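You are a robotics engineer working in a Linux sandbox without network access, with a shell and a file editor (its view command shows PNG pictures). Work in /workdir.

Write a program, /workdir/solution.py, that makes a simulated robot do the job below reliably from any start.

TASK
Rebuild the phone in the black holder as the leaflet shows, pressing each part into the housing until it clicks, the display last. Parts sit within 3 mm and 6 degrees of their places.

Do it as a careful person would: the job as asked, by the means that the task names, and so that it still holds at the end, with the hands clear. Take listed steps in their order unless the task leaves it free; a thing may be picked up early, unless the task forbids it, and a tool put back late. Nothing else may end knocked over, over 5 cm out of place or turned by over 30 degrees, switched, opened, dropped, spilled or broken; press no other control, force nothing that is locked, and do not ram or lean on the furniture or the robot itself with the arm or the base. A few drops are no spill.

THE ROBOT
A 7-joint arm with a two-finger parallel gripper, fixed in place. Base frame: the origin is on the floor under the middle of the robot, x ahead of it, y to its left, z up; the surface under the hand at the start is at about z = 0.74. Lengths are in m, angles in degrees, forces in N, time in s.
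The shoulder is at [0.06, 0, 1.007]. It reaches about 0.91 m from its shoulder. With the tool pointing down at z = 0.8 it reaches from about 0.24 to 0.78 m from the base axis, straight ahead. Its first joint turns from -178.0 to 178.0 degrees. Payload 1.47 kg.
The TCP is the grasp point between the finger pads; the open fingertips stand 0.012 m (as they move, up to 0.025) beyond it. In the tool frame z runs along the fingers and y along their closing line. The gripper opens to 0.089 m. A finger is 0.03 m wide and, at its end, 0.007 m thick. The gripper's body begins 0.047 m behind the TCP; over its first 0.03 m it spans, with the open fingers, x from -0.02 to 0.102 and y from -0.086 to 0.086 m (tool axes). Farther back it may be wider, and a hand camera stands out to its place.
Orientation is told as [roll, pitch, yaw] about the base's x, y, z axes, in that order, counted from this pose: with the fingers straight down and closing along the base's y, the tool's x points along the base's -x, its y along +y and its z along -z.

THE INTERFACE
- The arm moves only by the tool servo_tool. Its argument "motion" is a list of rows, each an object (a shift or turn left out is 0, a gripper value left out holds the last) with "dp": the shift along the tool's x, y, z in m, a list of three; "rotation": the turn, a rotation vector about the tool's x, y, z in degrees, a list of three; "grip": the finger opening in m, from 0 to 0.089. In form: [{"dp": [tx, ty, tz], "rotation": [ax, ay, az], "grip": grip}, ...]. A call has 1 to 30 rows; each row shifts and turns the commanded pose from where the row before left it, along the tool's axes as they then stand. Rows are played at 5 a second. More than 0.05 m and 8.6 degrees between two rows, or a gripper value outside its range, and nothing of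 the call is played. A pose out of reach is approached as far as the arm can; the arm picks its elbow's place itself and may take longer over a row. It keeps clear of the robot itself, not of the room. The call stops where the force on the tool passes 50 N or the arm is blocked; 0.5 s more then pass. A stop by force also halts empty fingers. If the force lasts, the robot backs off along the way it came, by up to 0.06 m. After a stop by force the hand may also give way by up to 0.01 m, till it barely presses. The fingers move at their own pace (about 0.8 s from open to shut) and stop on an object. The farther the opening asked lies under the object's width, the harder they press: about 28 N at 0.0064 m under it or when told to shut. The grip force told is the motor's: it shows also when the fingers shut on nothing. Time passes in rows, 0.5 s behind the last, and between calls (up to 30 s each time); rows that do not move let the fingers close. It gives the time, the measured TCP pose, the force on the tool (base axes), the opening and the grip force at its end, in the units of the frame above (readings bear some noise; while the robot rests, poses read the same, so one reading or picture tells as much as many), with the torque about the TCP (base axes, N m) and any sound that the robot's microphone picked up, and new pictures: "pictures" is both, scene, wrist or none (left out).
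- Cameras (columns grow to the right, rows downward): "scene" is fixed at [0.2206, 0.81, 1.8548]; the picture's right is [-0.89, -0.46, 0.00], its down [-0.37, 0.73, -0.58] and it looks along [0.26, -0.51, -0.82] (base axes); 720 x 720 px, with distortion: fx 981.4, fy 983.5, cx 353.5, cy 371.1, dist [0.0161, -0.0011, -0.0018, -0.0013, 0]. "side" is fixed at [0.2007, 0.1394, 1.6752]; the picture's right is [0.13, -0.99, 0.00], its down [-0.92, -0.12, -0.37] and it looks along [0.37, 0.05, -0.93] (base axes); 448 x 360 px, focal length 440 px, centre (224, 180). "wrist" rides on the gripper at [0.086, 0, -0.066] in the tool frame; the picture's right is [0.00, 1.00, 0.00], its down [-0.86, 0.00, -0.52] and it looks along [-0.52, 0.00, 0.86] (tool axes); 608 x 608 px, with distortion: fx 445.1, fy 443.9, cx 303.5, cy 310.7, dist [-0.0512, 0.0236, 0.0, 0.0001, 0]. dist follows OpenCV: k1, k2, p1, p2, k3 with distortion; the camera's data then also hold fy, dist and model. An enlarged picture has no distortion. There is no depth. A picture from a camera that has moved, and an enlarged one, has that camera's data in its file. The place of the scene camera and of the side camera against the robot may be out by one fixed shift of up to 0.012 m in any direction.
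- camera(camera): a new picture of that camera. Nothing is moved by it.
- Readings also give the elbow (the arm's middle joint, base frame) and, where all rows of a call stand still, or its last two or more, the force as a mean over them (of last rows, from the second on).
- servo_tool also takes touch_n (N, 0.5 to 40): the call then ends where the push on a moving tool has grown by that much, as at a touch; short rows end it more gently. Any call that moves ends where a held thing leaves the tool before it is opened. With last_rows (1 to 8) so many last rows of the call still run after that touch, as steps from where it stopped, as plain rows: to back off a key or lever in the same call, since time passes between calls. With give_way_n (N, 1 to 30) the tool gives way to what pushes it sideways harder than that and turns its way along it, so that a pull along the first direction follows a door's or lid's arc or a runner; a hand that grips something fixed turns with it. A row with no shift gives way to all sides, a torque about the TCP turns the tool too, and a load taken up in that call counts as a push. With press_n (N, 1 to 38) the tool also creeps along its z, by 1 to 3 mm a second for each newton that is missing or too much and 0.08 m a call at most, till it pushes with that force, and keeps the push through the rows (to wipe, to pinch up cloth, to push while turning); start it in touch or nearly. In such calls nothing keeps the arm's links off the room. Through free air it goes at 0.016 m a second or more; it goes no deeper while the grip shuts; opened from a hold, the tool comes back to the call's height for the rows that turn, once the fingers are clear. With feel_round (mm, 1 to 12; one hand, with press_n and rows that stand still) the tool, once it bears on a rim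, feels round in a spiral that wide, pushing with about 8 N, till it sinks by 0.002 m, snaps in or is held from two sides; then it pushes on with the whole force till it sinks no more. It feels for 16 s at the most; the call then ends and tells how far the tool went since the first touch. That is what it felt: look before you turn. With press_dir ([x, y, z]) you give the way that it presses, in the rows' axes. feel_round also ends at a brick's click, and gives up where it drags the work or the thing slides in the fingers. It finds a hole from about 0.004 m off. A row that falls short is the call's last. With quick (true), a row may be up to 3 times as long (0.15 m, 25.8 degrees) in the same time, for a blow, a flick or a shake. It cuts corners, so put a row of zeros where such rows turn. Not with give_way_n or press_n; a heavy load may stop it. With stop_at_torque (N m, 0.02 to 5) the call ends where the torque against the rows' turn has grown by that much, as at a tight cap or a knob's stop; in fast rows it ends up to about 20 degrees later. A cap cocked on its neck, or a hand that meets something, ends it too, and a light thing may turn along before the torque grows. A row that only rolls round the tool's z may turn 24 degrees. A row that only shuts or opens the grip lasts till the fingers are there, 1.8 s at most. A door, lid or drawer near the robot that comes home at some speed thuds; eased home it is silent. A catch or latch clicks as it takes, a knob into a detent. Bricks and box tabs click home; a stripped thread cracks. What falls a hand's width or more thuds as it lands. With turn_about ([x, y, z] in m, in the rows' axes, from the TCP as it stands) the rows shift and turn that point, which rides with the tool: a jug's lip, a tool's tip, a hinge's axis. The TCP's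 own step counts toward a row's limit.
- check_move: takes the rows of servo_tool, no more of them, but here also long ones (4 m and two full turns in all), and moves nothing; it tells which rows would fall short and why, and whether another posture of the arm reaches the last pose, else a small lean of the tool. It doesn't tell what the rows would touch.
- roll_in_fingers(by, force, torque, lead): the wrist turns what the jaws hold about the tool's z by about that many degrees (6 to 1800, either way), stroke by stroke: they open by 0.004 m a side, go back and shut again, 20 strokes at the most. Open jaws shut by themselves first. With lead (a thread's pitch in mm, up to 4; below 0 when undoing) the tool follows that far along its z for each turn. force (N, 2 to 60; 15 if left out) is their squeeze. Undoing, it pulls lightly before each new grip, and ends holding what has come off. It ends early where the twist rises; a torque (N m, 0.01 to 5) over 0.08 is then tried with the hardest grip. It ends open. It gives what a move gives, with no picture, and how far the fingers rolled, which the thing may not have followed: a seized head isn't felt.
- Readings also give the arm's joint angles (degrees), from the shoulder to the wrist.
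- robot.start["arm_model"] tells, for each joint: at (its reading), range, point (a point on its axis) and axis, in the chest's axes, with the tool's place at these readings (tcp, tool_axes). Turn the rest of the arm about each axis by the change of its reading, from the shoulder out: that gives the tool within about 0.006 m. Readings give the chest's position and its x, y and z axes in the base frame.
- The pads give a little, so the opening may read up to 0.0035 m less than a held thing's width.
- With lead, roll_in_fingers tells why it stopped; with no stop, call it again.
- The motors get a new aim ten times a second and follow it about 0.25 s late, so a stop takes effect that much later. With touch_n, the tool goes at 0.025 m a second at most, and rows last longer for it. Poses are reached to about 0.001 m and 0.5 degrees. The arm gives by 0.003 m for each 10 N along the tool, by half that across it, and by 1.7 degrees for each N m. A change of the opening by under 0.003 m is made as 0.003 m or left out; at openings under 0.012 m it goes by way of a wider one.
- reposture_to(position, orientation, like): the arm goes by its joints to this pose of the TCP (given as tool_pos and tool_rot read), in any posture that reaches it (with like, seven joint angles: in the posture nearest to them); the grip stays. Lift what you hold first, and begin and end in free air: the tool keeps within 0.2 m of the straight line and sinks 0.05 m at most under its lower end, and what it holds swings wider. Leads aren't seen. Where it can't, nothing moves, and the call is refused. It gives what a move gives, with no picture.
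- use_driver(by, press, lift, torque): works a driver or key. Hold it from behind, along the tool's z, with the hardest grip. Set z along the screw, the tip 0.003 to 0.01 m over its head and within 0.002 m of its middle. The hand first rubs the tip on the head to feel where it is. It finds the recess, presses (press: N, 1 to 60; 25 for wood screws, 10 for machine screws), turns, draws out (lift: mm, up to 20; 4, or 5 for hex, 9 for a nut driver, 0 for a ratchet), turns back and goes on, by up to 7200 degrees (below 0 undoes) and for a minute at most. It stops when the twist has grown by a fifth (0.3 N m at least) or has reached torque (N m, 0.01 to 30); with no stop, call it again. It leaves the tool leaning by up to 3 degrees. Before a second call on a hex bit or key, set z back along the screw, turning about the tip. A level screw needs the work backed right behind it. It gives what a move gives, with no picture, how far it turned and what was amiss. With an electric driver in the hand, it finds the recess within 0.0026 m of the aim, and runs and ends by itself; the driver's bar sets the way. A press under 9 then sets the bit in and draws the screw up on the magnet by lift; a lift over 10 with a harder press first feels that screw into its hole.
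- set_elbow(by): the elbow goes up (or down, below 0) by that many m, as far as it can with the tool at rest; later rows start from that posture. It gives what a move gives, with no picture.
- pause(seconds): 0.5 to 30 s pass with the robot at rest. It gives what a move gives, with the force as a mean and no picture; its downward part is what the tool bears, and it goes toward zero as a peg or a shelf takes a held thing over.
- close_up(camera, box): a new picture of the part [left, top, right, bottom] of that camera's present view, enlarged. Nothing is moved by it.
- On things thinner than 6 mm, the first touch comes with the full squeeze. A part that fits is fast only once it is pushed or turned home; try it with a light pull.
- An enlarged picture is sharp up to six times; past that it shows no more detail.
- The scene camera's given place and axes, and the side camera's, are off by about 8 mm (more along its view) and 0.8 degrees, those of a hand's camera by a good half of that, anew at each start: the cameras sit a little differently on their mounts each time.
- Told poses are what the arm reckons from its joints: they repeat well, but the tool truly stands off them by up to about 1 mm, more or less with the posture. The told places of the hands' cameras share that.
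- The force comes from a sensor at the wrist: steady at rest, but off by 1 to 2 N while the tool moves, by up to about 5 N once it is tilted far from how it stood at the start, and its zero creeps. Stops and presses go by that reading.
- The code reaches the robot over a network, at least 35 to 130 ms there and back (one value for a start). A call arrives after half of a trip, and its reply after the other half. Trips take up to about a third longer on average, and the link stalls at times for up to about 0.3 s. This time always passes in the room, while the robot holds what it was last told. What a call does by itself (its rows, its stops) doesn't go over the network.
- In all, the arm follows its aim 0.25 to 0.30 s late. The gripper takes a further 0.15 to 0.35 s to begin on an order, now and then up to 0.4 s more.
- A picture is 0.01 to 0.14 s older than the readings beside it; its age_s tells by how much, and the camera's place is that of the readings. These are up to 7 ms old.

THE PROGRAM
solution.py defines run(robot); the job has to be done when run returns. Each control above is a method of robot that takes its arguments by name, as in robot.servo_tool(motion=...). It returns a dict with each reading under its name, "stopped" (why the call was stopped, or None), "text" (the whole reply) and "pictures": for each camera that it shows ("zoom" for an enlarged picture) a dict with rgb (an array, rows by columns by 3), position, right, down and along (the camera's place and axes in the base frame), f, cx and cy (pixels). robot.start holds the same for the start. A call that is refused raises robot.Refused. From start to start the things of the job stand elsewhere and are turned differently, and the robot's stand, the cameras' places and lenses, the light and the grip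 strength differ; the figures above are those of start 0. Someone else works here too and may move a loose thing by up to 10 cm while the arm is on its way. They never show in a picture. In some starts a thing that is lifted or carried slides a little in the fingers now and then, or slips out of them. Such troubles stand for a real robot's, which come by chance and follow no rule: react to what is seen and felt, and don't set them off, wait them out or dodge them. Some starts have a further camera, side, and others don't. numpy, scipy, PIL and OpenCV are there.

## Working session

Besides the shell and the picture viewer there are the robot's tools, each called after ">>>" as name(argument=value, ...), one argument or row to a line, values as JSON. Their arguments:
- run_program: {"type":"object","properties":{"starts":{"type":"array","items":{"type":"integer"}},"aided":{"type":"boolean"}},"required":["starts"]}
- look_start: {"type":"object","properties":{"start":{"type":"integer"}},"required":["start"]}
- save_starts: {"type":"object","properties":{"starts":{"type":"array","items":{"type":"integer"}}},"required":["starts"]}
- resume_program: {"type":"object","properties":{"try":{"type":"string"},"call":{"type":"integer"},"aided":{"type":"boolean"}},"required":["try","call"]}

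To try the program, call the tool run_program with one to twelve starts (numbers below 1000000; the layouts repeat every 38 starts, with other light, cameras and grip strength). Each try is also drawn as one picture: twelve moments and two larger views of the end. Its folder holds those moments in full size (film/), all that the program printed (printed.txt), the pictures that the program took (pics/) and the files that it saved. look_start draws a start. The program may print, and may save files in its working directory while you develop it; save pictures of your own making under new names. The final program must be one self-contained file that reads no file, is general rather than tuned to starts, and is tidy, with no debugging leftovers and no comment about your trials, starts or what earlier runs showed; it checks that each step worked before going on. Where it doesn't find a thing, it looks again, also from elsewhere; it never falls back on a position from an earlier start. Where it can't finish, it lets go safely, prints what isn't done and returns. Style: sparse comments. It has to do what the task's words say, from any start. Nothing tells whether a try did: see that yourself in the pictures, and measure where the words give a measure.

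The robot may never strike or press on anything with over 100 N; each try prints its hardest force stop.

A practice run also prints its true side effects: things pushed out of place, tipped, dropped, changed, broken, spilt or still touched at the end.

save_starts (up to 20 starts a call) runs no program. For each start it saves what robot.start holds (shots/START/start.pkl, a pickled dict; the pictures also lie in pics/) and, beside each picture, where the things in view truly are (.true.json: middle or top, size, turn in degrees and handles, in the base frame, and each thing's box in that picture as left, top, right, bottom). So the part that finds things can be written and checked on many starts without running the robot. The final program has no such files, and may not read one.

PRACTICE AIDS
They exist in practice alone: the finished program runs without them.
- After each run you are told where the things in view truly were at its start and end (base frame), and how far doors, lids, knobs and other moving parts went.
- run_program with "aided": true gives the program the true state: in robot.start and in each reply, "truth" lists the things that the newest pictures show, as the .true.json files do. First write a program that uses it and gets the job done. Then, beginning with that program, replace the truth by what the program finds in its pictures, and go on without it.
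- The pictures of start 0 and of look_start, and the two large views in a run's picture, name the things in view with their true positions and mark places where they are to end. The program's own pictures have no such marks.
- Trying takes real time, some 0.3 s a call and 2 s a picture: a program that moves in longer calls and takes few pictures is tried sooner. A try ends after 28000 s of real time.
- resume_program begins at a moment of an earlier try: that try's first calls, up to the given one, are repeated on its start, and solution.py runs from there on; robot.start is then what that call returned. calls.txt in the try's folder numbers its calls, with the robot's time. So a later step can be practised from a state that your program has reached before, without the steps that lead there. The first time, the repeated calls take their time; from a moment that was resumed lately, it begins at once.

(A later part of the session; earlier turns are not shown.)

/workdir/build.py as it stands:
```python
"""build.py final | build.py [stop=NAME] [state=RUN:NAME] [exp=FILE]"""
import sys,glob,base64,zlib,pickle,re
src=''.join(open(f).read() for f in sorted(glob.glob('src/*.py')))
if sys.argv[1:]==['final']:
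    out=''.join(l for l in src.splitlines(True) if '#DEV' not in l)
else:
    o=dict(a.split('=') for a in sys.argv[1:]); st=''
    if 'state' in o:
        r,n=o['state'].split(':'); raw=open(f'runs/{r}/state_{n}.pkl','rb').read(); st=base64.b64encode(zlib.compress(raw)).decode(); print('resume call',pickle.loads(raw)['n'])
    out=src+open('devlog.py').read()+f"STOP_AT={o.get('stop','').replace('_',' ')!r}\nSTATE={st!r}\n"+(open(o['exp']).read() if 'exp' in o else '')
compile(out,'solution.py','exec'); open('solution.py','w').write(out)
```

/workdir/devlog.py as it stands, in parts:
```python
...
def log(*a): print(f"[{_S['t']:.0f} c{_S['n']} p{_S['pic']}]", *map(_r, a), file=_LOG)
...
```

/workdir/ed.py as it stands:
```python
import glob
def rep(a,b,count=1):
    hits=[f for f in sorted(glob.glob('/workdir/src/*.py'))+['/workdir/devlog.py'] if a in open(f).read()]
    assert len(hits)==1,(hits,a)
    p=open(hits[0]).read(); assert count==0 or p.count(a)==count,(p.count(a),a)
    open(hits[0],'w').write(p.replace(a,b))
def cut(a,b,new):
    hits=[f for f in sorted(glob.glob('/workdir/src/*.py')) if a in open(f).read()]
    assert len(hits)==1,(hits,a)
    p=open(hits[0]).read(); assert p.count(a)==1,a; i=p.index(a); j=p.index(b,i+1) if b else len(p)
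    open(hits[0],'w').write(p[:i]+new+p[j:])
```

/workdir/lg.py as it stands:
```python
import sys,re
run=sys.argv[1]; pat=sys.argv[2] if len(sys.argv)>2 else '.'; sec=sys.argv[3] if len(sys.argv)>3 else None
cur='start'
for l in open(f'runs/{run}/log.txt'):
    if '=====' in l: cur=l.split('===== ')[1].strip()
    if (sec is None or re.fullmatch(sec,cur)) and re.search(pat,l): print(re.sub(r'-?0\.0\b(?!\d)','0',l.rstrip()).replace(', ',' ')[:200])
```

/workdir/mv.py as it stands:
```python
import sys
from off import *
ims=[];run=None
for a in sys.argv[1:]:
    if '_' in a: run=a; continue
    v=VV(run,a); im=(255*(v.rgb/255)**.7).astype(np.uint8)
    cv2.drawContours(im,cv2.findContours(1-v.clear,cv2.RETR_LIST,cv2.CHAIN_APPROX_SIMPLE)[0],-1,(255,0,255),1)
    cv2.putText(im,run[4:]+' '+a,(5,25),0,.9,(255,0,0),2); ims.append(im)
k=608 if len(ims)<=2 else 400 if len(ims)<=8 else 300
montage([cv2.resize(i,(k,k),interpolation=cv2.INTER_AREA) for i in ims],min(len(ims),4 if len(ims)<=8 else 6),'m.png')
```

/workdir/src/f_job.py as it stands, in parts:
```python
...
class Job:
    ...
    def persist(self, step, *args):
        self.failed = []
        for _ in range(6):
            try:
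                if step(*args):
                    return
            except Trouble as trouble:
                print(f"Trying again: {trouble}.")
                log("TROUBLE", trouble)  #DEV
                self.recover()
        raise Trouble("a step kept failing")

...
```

```bash
cd /workdir; python lg.py 022_start4 . 'battery|survey' | cut -c1-170; tail -22 runs/022_start4/moves.txt | cut -c1-220; echo; python lg.py 022_start8 . 'display' | cut -c1-170 | head -40
```

```text
[54 c47 p27] ===== survey
[143 c116 p43] ===== battery
[143 c116 p43] plan battery [194.21 [180 -6.0 42 1 10]]
[151 c119 p43] TROUBLE the hand did not get where it was going
[152 c120 p43] plan battery [194.21 [180 -6.0 42 1 10]]
[158 c123 p43] TROUBLE the hand did not get where it was going
[159 c124 p43] plan battery [194.21 [180 -6.0 42 1 10]]
[166 c127 p43] TROUBLE the hand did not get where it was going
[166 c128 p43] plan battery [194.21 [180 -6.0 42 1 10]]
[172 c131 p43] TROUBLE the hand did not get where it was going
[173 c132 p43] plan battery [194.21 [180 -6.0 42 1 10]]
[179 c135 p43] TROUBLE the hand did not get where it was going
[180 c136 p43] plan battery [194.21 [180 -6.0 42 1 10]]
[185 c139 p43] TROUBLE the hand did not get where it was going
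[151.3 c119] [727.4 543.  796.5] tip 776.64 tw -18 F [2.2 3.2 0.3] g 88.8 0.1 [ 45  86 -17  24  -2  32  30]  
[152.3 c120] [727.9 542.8 812.2] tip 792.28 tw -18 F [2.2 3.1 0.5] g 88.8 0.2 [ 46  82 -19  30   1  30  28]  
[153.5 c121] [727.1 542.8 842.7] tip 822.77 tw -18 F [2.5 2.8 0.8] g 88.8 0.0 [ 47  76 -19  36   1  30  28]  
[154.5 c122] [717.1 523.5 843. ] tip 823.14 tw -17 F [2.1 2.5 0.3] g 88.8 0.1 [ 50  67 -19  54   0  21  27]  
[157.8 c123] [728.5 541.8 806.3] tip 786.45 tw -18 F [ 2.2  3.2 -0.1] g 88.8 0.1 [ 46  83 -18  28   0  30  29]  
[159.4 c124] [728.5 542.2 820.4] tip 800.55 tw -18 F [2.1 3.1 0.4] g 88.8 0.0 [ 46  80 -18  31   0  30  28]  
[160.6 c125] [728.2 541.9 840.7] tip 820.78 tw -18 F [2.5 3.5 0.7] g 88.8 0.1 [ 47  77 -18  34   0  30  28]  
[161.7 c126] [716.9 523.9 841.8] tip 821.95 tw -18 F [2.5 3.1 0.1] g 88.8 0.0 [ 50  67 -19  54   0  22  28]  
[165.5 c127] [728.2 543.6 812.6] tip 792.75 tw -18 F [ 2.1  3.1 -0.4] g 88.8 0.0 [ 45  86 -18  22   0  34  29]  
[166.5 c128] [729.  543.2 827.8] tip 807.95 tw -19 F [2.2 3.1 0.6] g 88.8 0.1 [ 46  81 -19  28   0  33  29]  
[167.6 c129] [728.  542.7 841.3] tip 821.46 tw -18 F [2.4 2.9 0.4] g 88.8 0.1 [ 47  78 -19  32   0  32  28]  
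[168.8 c130] [717.5 522.4 842.1] tip 822.25 tw -18 F [2.2 3.3 0. ] g 88.8 0.1 [ 50  67 -19  54   0  22  28]  
[172.2 c131] [728.9 541.9 801. ] tip 781.07 tw -18 F [ 2.2  3.  -0.1] g 88.8 0.1 [ 45  86 -18  23  -1  32  30]  
[173.2 c132] [729.2 541.2 816.7] tip 796.7 tw -18 F [2.1 3.1 0.7] g 88.8 0.0 [ 46  81 -18  31  -1  30  29]  
[174.4 c133] [729.7 541.8 843. ] tip 823.0 tw -18 F [2.3 2.6 0.6] g 88.8 0.1 [ 46  78 -18  33  -1  31  28]  
[175.4 c134] [717.2 523.8 842.4] tip 822.47 tw -18 F [2.2 2.9 0. ] g 88.8 0.1 [ 49  67 -18  54  -2  21  28]  
[178.7 c135] [729.1 542.2 807.1] tip 787.18 tw -18 F [2.6 3.  0.3] g 88.8 0.0 [ 45  86 -17  23  -1  33  29]  
[179.8 c136] [728.7 542.1 822.7] tip 802.78 tw -18 F [2.2 3.3 0.2] g 88.8 0.1 [ 46  80 -18  30  -1  31  29]  
[180.8 c137] [728.7 541.5 839.1] tip 819.26 tw -18 F [ 2.1  2.9 -0.5] g 88.8 0.2 [ 46  78 -17  33  -1  31  28]  
[181.9 c138] [716.3 523.7 842. ] tip 822.07 tw -18 F [2.1 3.2 0. ] g 88.8 0.1 [ 49  66 -18  54  -2  21  28]  
[185.1 c139] [728.5 542.4 806.5] tip 786.65 tw -18 F [2.4 3.4 0.3] g 88.8 0.0 [ 45  85 -17  25  -2  32  30]  
[186.8 c140] [728.2 542.2 820.8] tip 800.88 tw -18 F [2.1 2.9 0.4] g 88.8 0.1 [ 46  80 -17  30  -2  31  29]  

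[756 c595 p140] ===== display
[756 c595 p140] plan display [0.03 [90 0 0 1 10]]
[763 c599 p141] sight display [[0.8 [0.41 -0.73 0.16 1.6 0.27 -0.22]]]
[765 c602 p142] sight display [[0.87 [0.38 -0.12 0.12 -0.09 0.1 0.02]]]
[772 c606 p142] depth 3.72 [-0.75 -0.82 1.52]
[776 c610 p143] sight display [[0.8 [-0.41 0.65 -0.17 -0.05 0.69 -0.08]]]
[779 c612 p143] TROUBLE the display slipped out
[780 c613 p143] plan display [84.4 [90 0 0 1 10]]
[783 c616 p144] sight display [[0.06 [-0.49 2.08 3.39 -0.19 -8.3 0.04]] [0.07 [-1.36 12.6 0.27 1.77 0.65 -178.11]] [0.06 [-1.17 0.44 -0.03 -2.38 0.08 -87.1]]]
[788 c621 p146] sight display [[0.06 [-0.3 1.06 1.27 2.24 2.82 0.38]] [0.06 [-0.25 1.17 0.53 2.2 0.03 0.37]]]
[788 c622 p147] sight display [[0.11 [-3.01 -2.39 9.6 -6.32 5.02 -1.48]] [0.11 [-3.01 -2.39 9.6 -6.32 5.02 -1.48]]]
[793 c626 p149] sight display [[0.1 [0.93 -0.81 -4.27 2.58 -0.07 -2.53]] [0.1 [0.93 -0.77 -4.38 2.62 -0.12 -2.53]]]
[793 c627 p150] sight display [[0.09 [-1.18 3.29 3.34 4.08 -3.23 -1.69]] [0.07 [-1.95 -1.5 -0.59 5.96 2.25 -2.03]]]
[798 c631 p152] sight display [[0.08 [1.9 -3.94 -5.67 -0.15 0.03 -0.09]] [0.08 [1.9 -3.94 -5.67 -0.15 0.03 -0.09]]]
[798 c632 p153] sight display [[0.06 [-3.71 -0.99 -2.85 -4.42 -2.22 3.99]] [0.13 [-2.11 4.81 2.97 -3.16 3.99 6.54]]]
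[802 c636 p155] sight display [[0.06 [-0.77 -0.21 -1.22 -2.78 0.05 -0.57]] [0.06 [-1.53 -1.05 2.93 1.35 0.93 0.18]]]
[802 c637 p156] sight display [[0.05 [-1.29 -1.46 3.17 6.33 4.22 1.0]] [0.04 [-0.46 4.1 1.71 1.96 -5.41 -2.23]]]
[807 c641 p158] sight display [[0.08 [1.92 -2.39 -1.72 1.07 -0.9 0.18]] [0.08 [1.92 -2.39 -1.72 1.07 -0.9 0.18]]]
[807 c642 p159] sight display [[0.07 [-0.39 -1.03 2.3 5.47 2.96 -2.55]] [0.07 [4.79 -3.13 1.88 -7.67 -6.09 -81.65]]]
[813 c646 p161] sight display [[0.06 [-0.25 1.64 1.34 0.9 -3.21 -0.21]] [0.06 [-0.25 1.64 1.34 0.9 -3.21 -0.21]]]
[813 c647 p162] sight display [[0.03 [0.02 1.28 -0.52 -3.78 1.16 -2.88]] [0.04 [1.08 -1.58 -0.16 -1.48 2.3 -8.27]]]
[818 c651 p164] sight display [[0.11 [2.01 1.11 -6.61 -5.28 -6.41 -3.59]] [0.11 [2.04 1.08 -6.77 -5.01 -6.14 -3.54]]]
[818 c652 p165] sight display [[0.05 [1.02 0.86 0.61 6.59 3.27 4.39]] [0.07 [-0.8 -7.92 1.66 -0.24 -0.93 -0.18]]]
[825 c656 p167] sight display [[0.09 [-0.74 -0.5 -3.72 2.09 -0.91 -0.5]] [0.08 [-0.72 -0.45 -3.63 2.09 -0.93 -0.49]]]
[825 c657 p168] sight display [[0.03 [-0.13 -0.35 -1.02 1.56 5.41 0.74]] [0.09 [-2.5 7.43 2.28 1.27 -0.03 -169.57]]]
[832 c661 p170] sight display [[0.05 [0.29 -0.54 -0.98 -0.4 0.89 -5.54]] [0.04 [0.7 -1.01 2.32 0.46 0.25 -169.07]]]
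[832 c662 p171] sight display [[0.07 [1.78 0.52 0.05 -2.03 -1.73 0.07]] [0.07 [1.82 0.5 0.07 -2.14 -2.56 0.13]]]
[836 c666 p173] sight display [[0.08 [-0.43 -0.11 1.82 1.78 -0.84 -0.58]] [0.03 [-1.67 -1.64 0.51 -3.82 15.69 -8.65]]]
[836 c667 p174] sight display [[0.08 [-2.18 -1.14 -1.04 0.79 -0.85 -0.29]] [0.08 [-2.42 -0.4 -1.63 -0.05 -0.22 -0.07]]]
[843 c671 p176] sight display [[0.07 [2.34 -2.97 -2.04 0.02 -0.6 -0.01]] [0.13 [2.51 -3.2 0.5 3.77 -9.2 0.67]]]
[843 c672 p177] sight display [[0.23 [-1.79 3.35 0.89 -3.93 2.27 -2.49]] [0.06 [2.19 -1.26 -0.63 -1.41 3.73 -94.15]]]
[849 c676 p179] sight display [[0.09 [-2.04 -3.27 1.01 0.69 -0.31 -2.41]] [0.09 [-2.09 -3.35 1.14 0.71 -0.1 -2.38]]]
[849 c677 p180] sight display [[0.06 [-2.5 1.06 2.84 -2.03 6.29 -0.9]] [0.04 [3.33 1.74 -0.56 3.74 -6.07 -162.86]]]
[857 c681 p182] sight display [[0.04 [2.67 -1.62 0.46 1.48 2.48 3.18]] [0.04 [2.67 -1.62 0.46 1.48 2.48 3.18]]]
[857 c682 p183] sight display [[0.02 [-0.17 -0.62 -1.09 2.2 2.99 1.08]] [0.03 [2.28 -2.2 0.82 -2.94 -3.44 22.01]]]
[864 c686 p185] sight display [[0.36 [0.6 -5.15 2.58 15.98 -18.75 4.34]] [0.36 [0.63 -5.18 2.54 16.03 -18.75 4.36]]]
[864 c686 p185] plan display [36.04 [90 0 0 1 10]]
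[886 c690 p185] TROUBLE the hand did not get where it was going
[887 c691 p185] plan display [36.04 [90 0 0 1 10]]
[908 c695 p185] TROUBLE the hand did not get where it was going
```

```bash
cd /workdir && python lg.py 022_start11 . 'housing|survey' | cut -c1-170 | head -24; echo; python lg.py 022_start14 . 'link cover' | cut -c1-170
```

```text
[57 c49 p28] ===== survey
[57 c49 p28] ===== housing
[57 c49 p28] plan housing [0.04 [90 0 0 1 10]]
[65 c52 p29] sight housing [[0.92 [-0.12 0.28 0.21 0.12 0.25 0.01]]]
[69 c55 p30] sight housing [[0.83 [0.15 0.13 0.03 0.05 -0.01 0]]]
[79 c62 p30] depth 3.3 [-0.1 0.03 0.08]
[84 c66 p31] sight housing [[0.78 [0.32 0.17 0.27 -0.02 -0.4 0.01]]]
[89 c70 p32] phone [-0.19 0.19 0.27 0 0 0] 0.98 0.74
[89 c71 p33] sight housing [[0.64 [-0.36 0.12 -0.29 0.06 0.09 -0.07]]]
[89 c71 p33] over [-0.27 0.06 9.28 -0.02 0.03 0.25]
[93 c74 p33] TROUBLE the housing slipped out
[94 c75 p33] plan housing [80.07 [90 0 0 1 10]]
[98 c79 p34] sight housing [[0.3 [-1.96 -1.09 2.34 0.36 0.8 -0.01]] [0.08 [-4.75 -10.08 -0.09 -0.09 -1.17 -115.34]] [0.07 [-0.07 -0.15 0.59 -0.01 0.1 60.24]]]
[104 c84 p36] sight housing [[0.11 [-3.37 -0.46 4.3 0.33 -0.91 -0.61]] [0.11 [-3.37 -0.46 4.3 0.33 -0.91 -0.61]]]
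[104 c85 p37] sight housing [[0.11 [1.09 -2.31 -5.19 -1.01 -1.48 0.58]] [0.12 [6.66 1.2 -3.86 -3.17 3.88 0.08]]]
[109 c89 p39] sight housing [[0.1 [-1.86 -1.94 -6.32 0.37 0.81 4.56]] [0.09 [0.35 -1.32 -3.04 -0.27 0.32 4.72]]]
[109 c90 p40] sight housing [[0.24 [0.31 1.75 2.83 -0.25 1.33 -0.21]] [0.2 [0.76 1.67 2.4 -0.42 2.14 -0.23]]]
[115 c94 p42] sight housing [[0.11 [-2.91 1.83 1.17 0.82 0.26 5.66]] [0.12 [-4.51 2.74 -0.29 -0.16 0.01 9.7]]]
[115 c95 p43] sight housing [[0.15 [1.38 2.12 -2.35 -4.05 3.01 8.53]] [0.13 [4.4 -0.45 1.24 0.15 4.43 5.07]]]
[120 c99 p45] sight housing [[0.09 [-3.12 0.25 -1.23 -1.31 0.02 1.21]] [0.1 [-4.08 1.99 -0.41 0.5 -0.2 5.44]]]
[120 c100 p46] sight housing [[0.12 [-1.91 -1.13 1.09 0.49 4.7 -3.77]] [0.13 [-4.87 -0.77 3.1 1.05 5.13 -1.3]]]
[125 c104 p48] sight housing [[0.11 [6.71 3.0 4.68 -0.29 1.04 0.03]] [0.1 [3.59 3.15 -2.38 -0.22 0.1 0.01]]]
[125 c105 p49] sight housing [[0.21 [5.23 3.4 7.92 0.38 -0.52 0.05]] [0.22 [5.24 3.56 7.83 1.05 -0.64 0.08]]]
[131 c109 p51] sight housing [[0.09 [0.29 -0.93 1.08 0.41 -1.56 -0.34]] [0.09 [1.09 -2.22 0.85 5.75 2.36 -3.14]]]

[734 c553 p131] ===== link cover
[734 c553 p131] plan link cover [0.1 [180 0 0 1 10]]
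[742 c557 p132] sight link cover [[1.0 [-0.1 -0.05 0.21 0 0 -0.22]]]
[747 c559 p132] touch 0.06
[750 c563 p133] sight link cover [[1.0 [-0.03 0.2 0 0 0 -0.04]]]
[755 c566 p133] depth 2.96 [-0.2 -0.92 -0.34]
[758 c569 p134] sight link cover [[0.51 [3.47 0.56 0 0 0 -8.67]] [0.03 [2.42 2.13 0 -0.09 0.06 69.83]]]
[765 c573 p135] phone [-0.43 0.01 -0.36 0 0 -0.09] 0.93 0.63
[765 c574 p136] sight link cover [[0.49 [0.26 0.01 0 0 0 -8.75]] [0.49 [0.26 0.01 0 0.09 0.11 -8.68]]]
[765 c574 p136] over [0.69 0.3 8.07 -0.1 -0.1 0.18]
[770 c578 p137] sight link cover [[0.54 [0.05 -0.12 0 0 0 -8.6]] [0.52 [0.08 -0.13 0 0.01 -0.1 -8.8]]]
[770 c578 p137] over [0.06 -0.28 5.56 0 0.1 0.18]
[772 c579 p137] put [0.26 -0.38 2.26 0 0.1 0.18]
[774 c582 p138] sight link cover [[0.99 [-1.64 -1.9 0 0 0 0.17]]]
[780 c585 p138] felt 1.71
[789 c592 p138] push [0.32 0.54 1.9 -0.9 0.18 -0.14] [-8.08 -3.13 27.27] False
[794 c596 p139] sight link cover [[1.0 [-1.38 -2.34 0 0 0 0.09]]]
[794 c596 p139] NO CLICK
```

```bash
cd /workdir && grep -n "c7[0-5]\]" runs/022_start11/moves.txt | cut -c1-230; grep -n "c6\(0[7-9]\|1[0-6]\)\]" runs/022_start8/moves.txt | cut -c1-230; grep "c5\(6[3-9]\|7[0-9]\|8[0-3]\)\]" runs/022_start14/moves.txt | cut -c1-200; python mv.py 022_start11 33 34 022_start8 144 022_start14 133 134 137 138 139
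```

```text
40:[90.5 c72] [ 239.9 -559.2  785.8] tip 765.1 tw -18 F [ 0.26 -0.19  0.13] g 60.0 16.9 [-79  35   8  99  -6  46  21]  
41:[92.0 c73] [ 239.6 -558.3  786. ] tip 765.21 tw -18 F [ 0.03 -0.35 -0.16] g 60.0 16.3 [-79  35   8  99  -6  46  22]  
42:[93.0 c74] [ 239.4 -558.7  786.4] tip 764.53 tw -18 F [ 0.3 -0.2  0.5] g 52.8 0.1 [-79  35   8  99  -6  46  22]  stopped in row 3: the held thing left the tool; the commanded pose is 
43:[93.9 c75] [ 239.6 -558.7  801.2] tip 779.39 tw -18 F [0.1 0.  0.3] g 52.8 0.0 [-79  34   8  99  -6  47  21]  
466:[773.2 c607] [625.3 117.2 771.9] tip 751.27 tw -16 F [-0.82 -0.79  1.59] g 60.0 10.8 [ 11  35   1 102   0  43  16]  
467:[774.8 c608] [625.4 117.2 772. ] tip 751.37 tw -16 F [-0.86 -0.74  1.71] g 60.0 26.7 [ 11  35   1 102   0  43  16]  
468:[776.1 c609] [624.4 117.1 793.7] tip 773.04 tw -16 F [-0.7 -0.9  1. ] g 60.0 26.9 [ 11  33   1 102   0  46  16]  
469:[777.1 c611] [625.1 116.5 807.1] tip 786.44 tw -16 F [-0.9 -1.   1.2] g 60.0 26.7 [ 11  31   1 102   0  47  16]  
470:[779.2 c612] [660.2 241.8 806.7] tip 784.5 tw -22 F [-0.7 -0.8  1.2] g 51.2 0.2 [20 45  2 79 -3 57 23]  stopped in row 7: the held thing left the tool; the commanded pose is 
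471:[780.1 c613] [660.4 241.5 821. ] tip 799.16 tw -22 F [-0.5 -1.   1.2] g 53.6 0.1 [20 44  2 78 -3 58 23]  
472:[782.0 c614] [660.9 241.1 807.1] tip 795.17 tw -22 F [-0.6 -0.8  1.7] g 88.4 0.1 [20 45  3 79 -2 56 23]  
473:[783.2 c615] [660.5 241.5 796.6] tip 784.67 tw -22 F [-0.54 -0.81  1.26] g 88.4 0.0 [20 46  3 79 -2 55 23]  
[751.6 c564] [431.2 439.5 781.6] tip 757.54 tw 49 F [-0.31 -0.94 -0.46] g 32.7 0.1 [ 30  36  23 102 -19  46 -37]  
[753.7 c565] [431.6 439.8 775. ] tip 750.9 tw 49 F [-0.2 -1.  -0.3] g 32.7 0.0 [ 30  37  23 102 -19  45 -37]  
[755.0 c566] [431.5 439.8 775.2] tip 751.1 tw 49 F [-0.2  -0.92 -0.34] g 32.7 0.0 [ 30  37  23 102 -19  45 -37]  
[757.2 c567] [431.5 439.8 775.3] tip 750.89 tw 49 F [-0.26 -0.98 -0.23] g 22.8 8.1 [ 30  37  23 102 -19  45 -37]  
[758.5 c568] [431.4 439.4 797.1] tip 772.66 tw 49 F [-0.6 -1.  -0.7] g 22.8 7.7 [ 29  34  24 102 -18  47 -38]  
[759.7 c570] [431.1 439.3 807.4] tip 782.96 tw 49 F [-0.4 -1.1 -0.6] g 22.8 7.7 [ 29  33  24 102 -18  49 -38]  
[763.5 c571] [641.4 176.1 807.1] tip 782.66 tw 73 F [-0.4 -1.  -0.6] g 22.8 7.6 [  3  38  17  92 -14  52 -65]  
[764.8 c572] [641.4 176.  791.2] tip 766.73 tw 73 F [-0.19 -1.01 -0.65] g 22.8 7.8 [  3  40  17  92 -14  50 -65]  
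[766.5 c575] [641.7 176.6 789.5] tip 765.03 tw 73 F [-0.36 -0.99 -0.47] g 22.8 8.3 [  3  40  17  92 -14  50 -65]  
[768.0 c576] [641.  177.4 788.7] tip 764.27 tw 73 F [-0.28 -1.   -0.49] g 22.8 7.8 [  3  40  17  93 -14  50 -64]  
[769.5 c577] [640.9 176.6 788.7] tip 764.27 tw 73 F [-0.44 -0.94 -0.4 ] g 22.8 8.1 [  3  40  17  93 -14  50 -65]  
[771.7 c579] [640.8 176.4 785.4] tip 760.97 tw 73 F [-0.6 -1.1  0.1] g 22.8 7.6 [  3  40  17  93 -14  49 -65]  stopped in row 6: the force on the tool changed by as much as was aske
[773.2 c580] [640.3 176.4 785.3] tip 760.92 tw 73 F [-1.94 -1.17  0.01] g 26.7 0.0 [  3  40  17  93 -14  49 -65]  
[774.5 c581] [641.4 176.9 797.7] tip 773.41 tw 73 F [-0.6 -0.8 -0.6] g 27.1 0.2 [  3  39  17  92 -14  51 -65]  
[776.0 c583] [641.4 176.7 794. ] tip 770.37 tw 73 F [-0.45 -1.   -0.5 ] g 0.0 21.7 [  3  39  17  92 -14  50 -65]  
```

View /workdir/m.png

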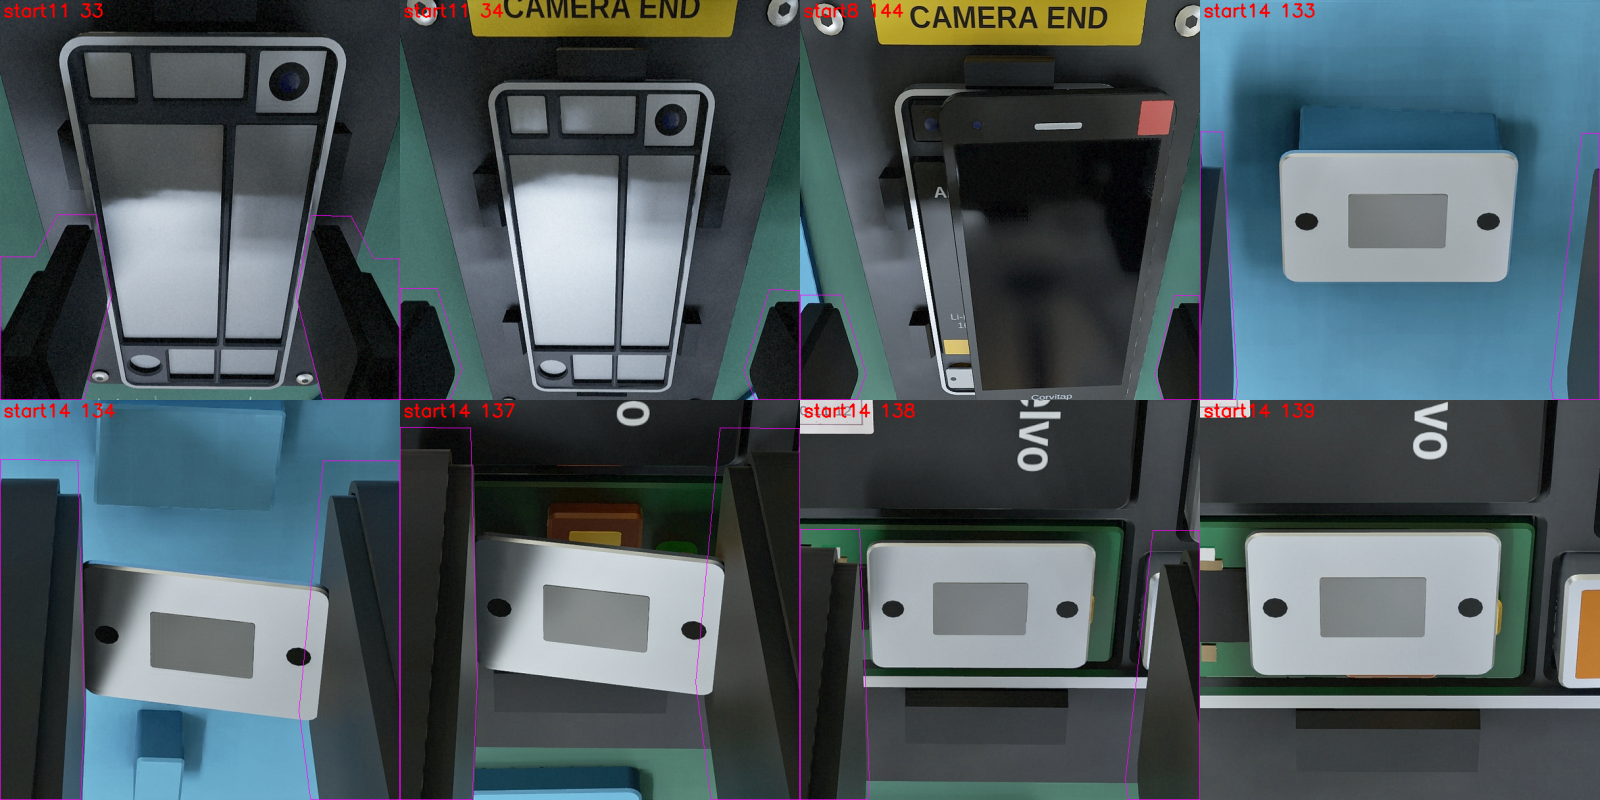

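```bash
cd /workdir && cat > e1.py <<'EOF'
from ed import *
rep('''                log("TROUBLE", trouble)  #DEV
''','''                log("TROUBLE", trouble)  #DEV
                if "nowhere" in str(trouble): raise  #DEV
''')
EOF
python e1.py && python build.py
```

```text
(no output)
```

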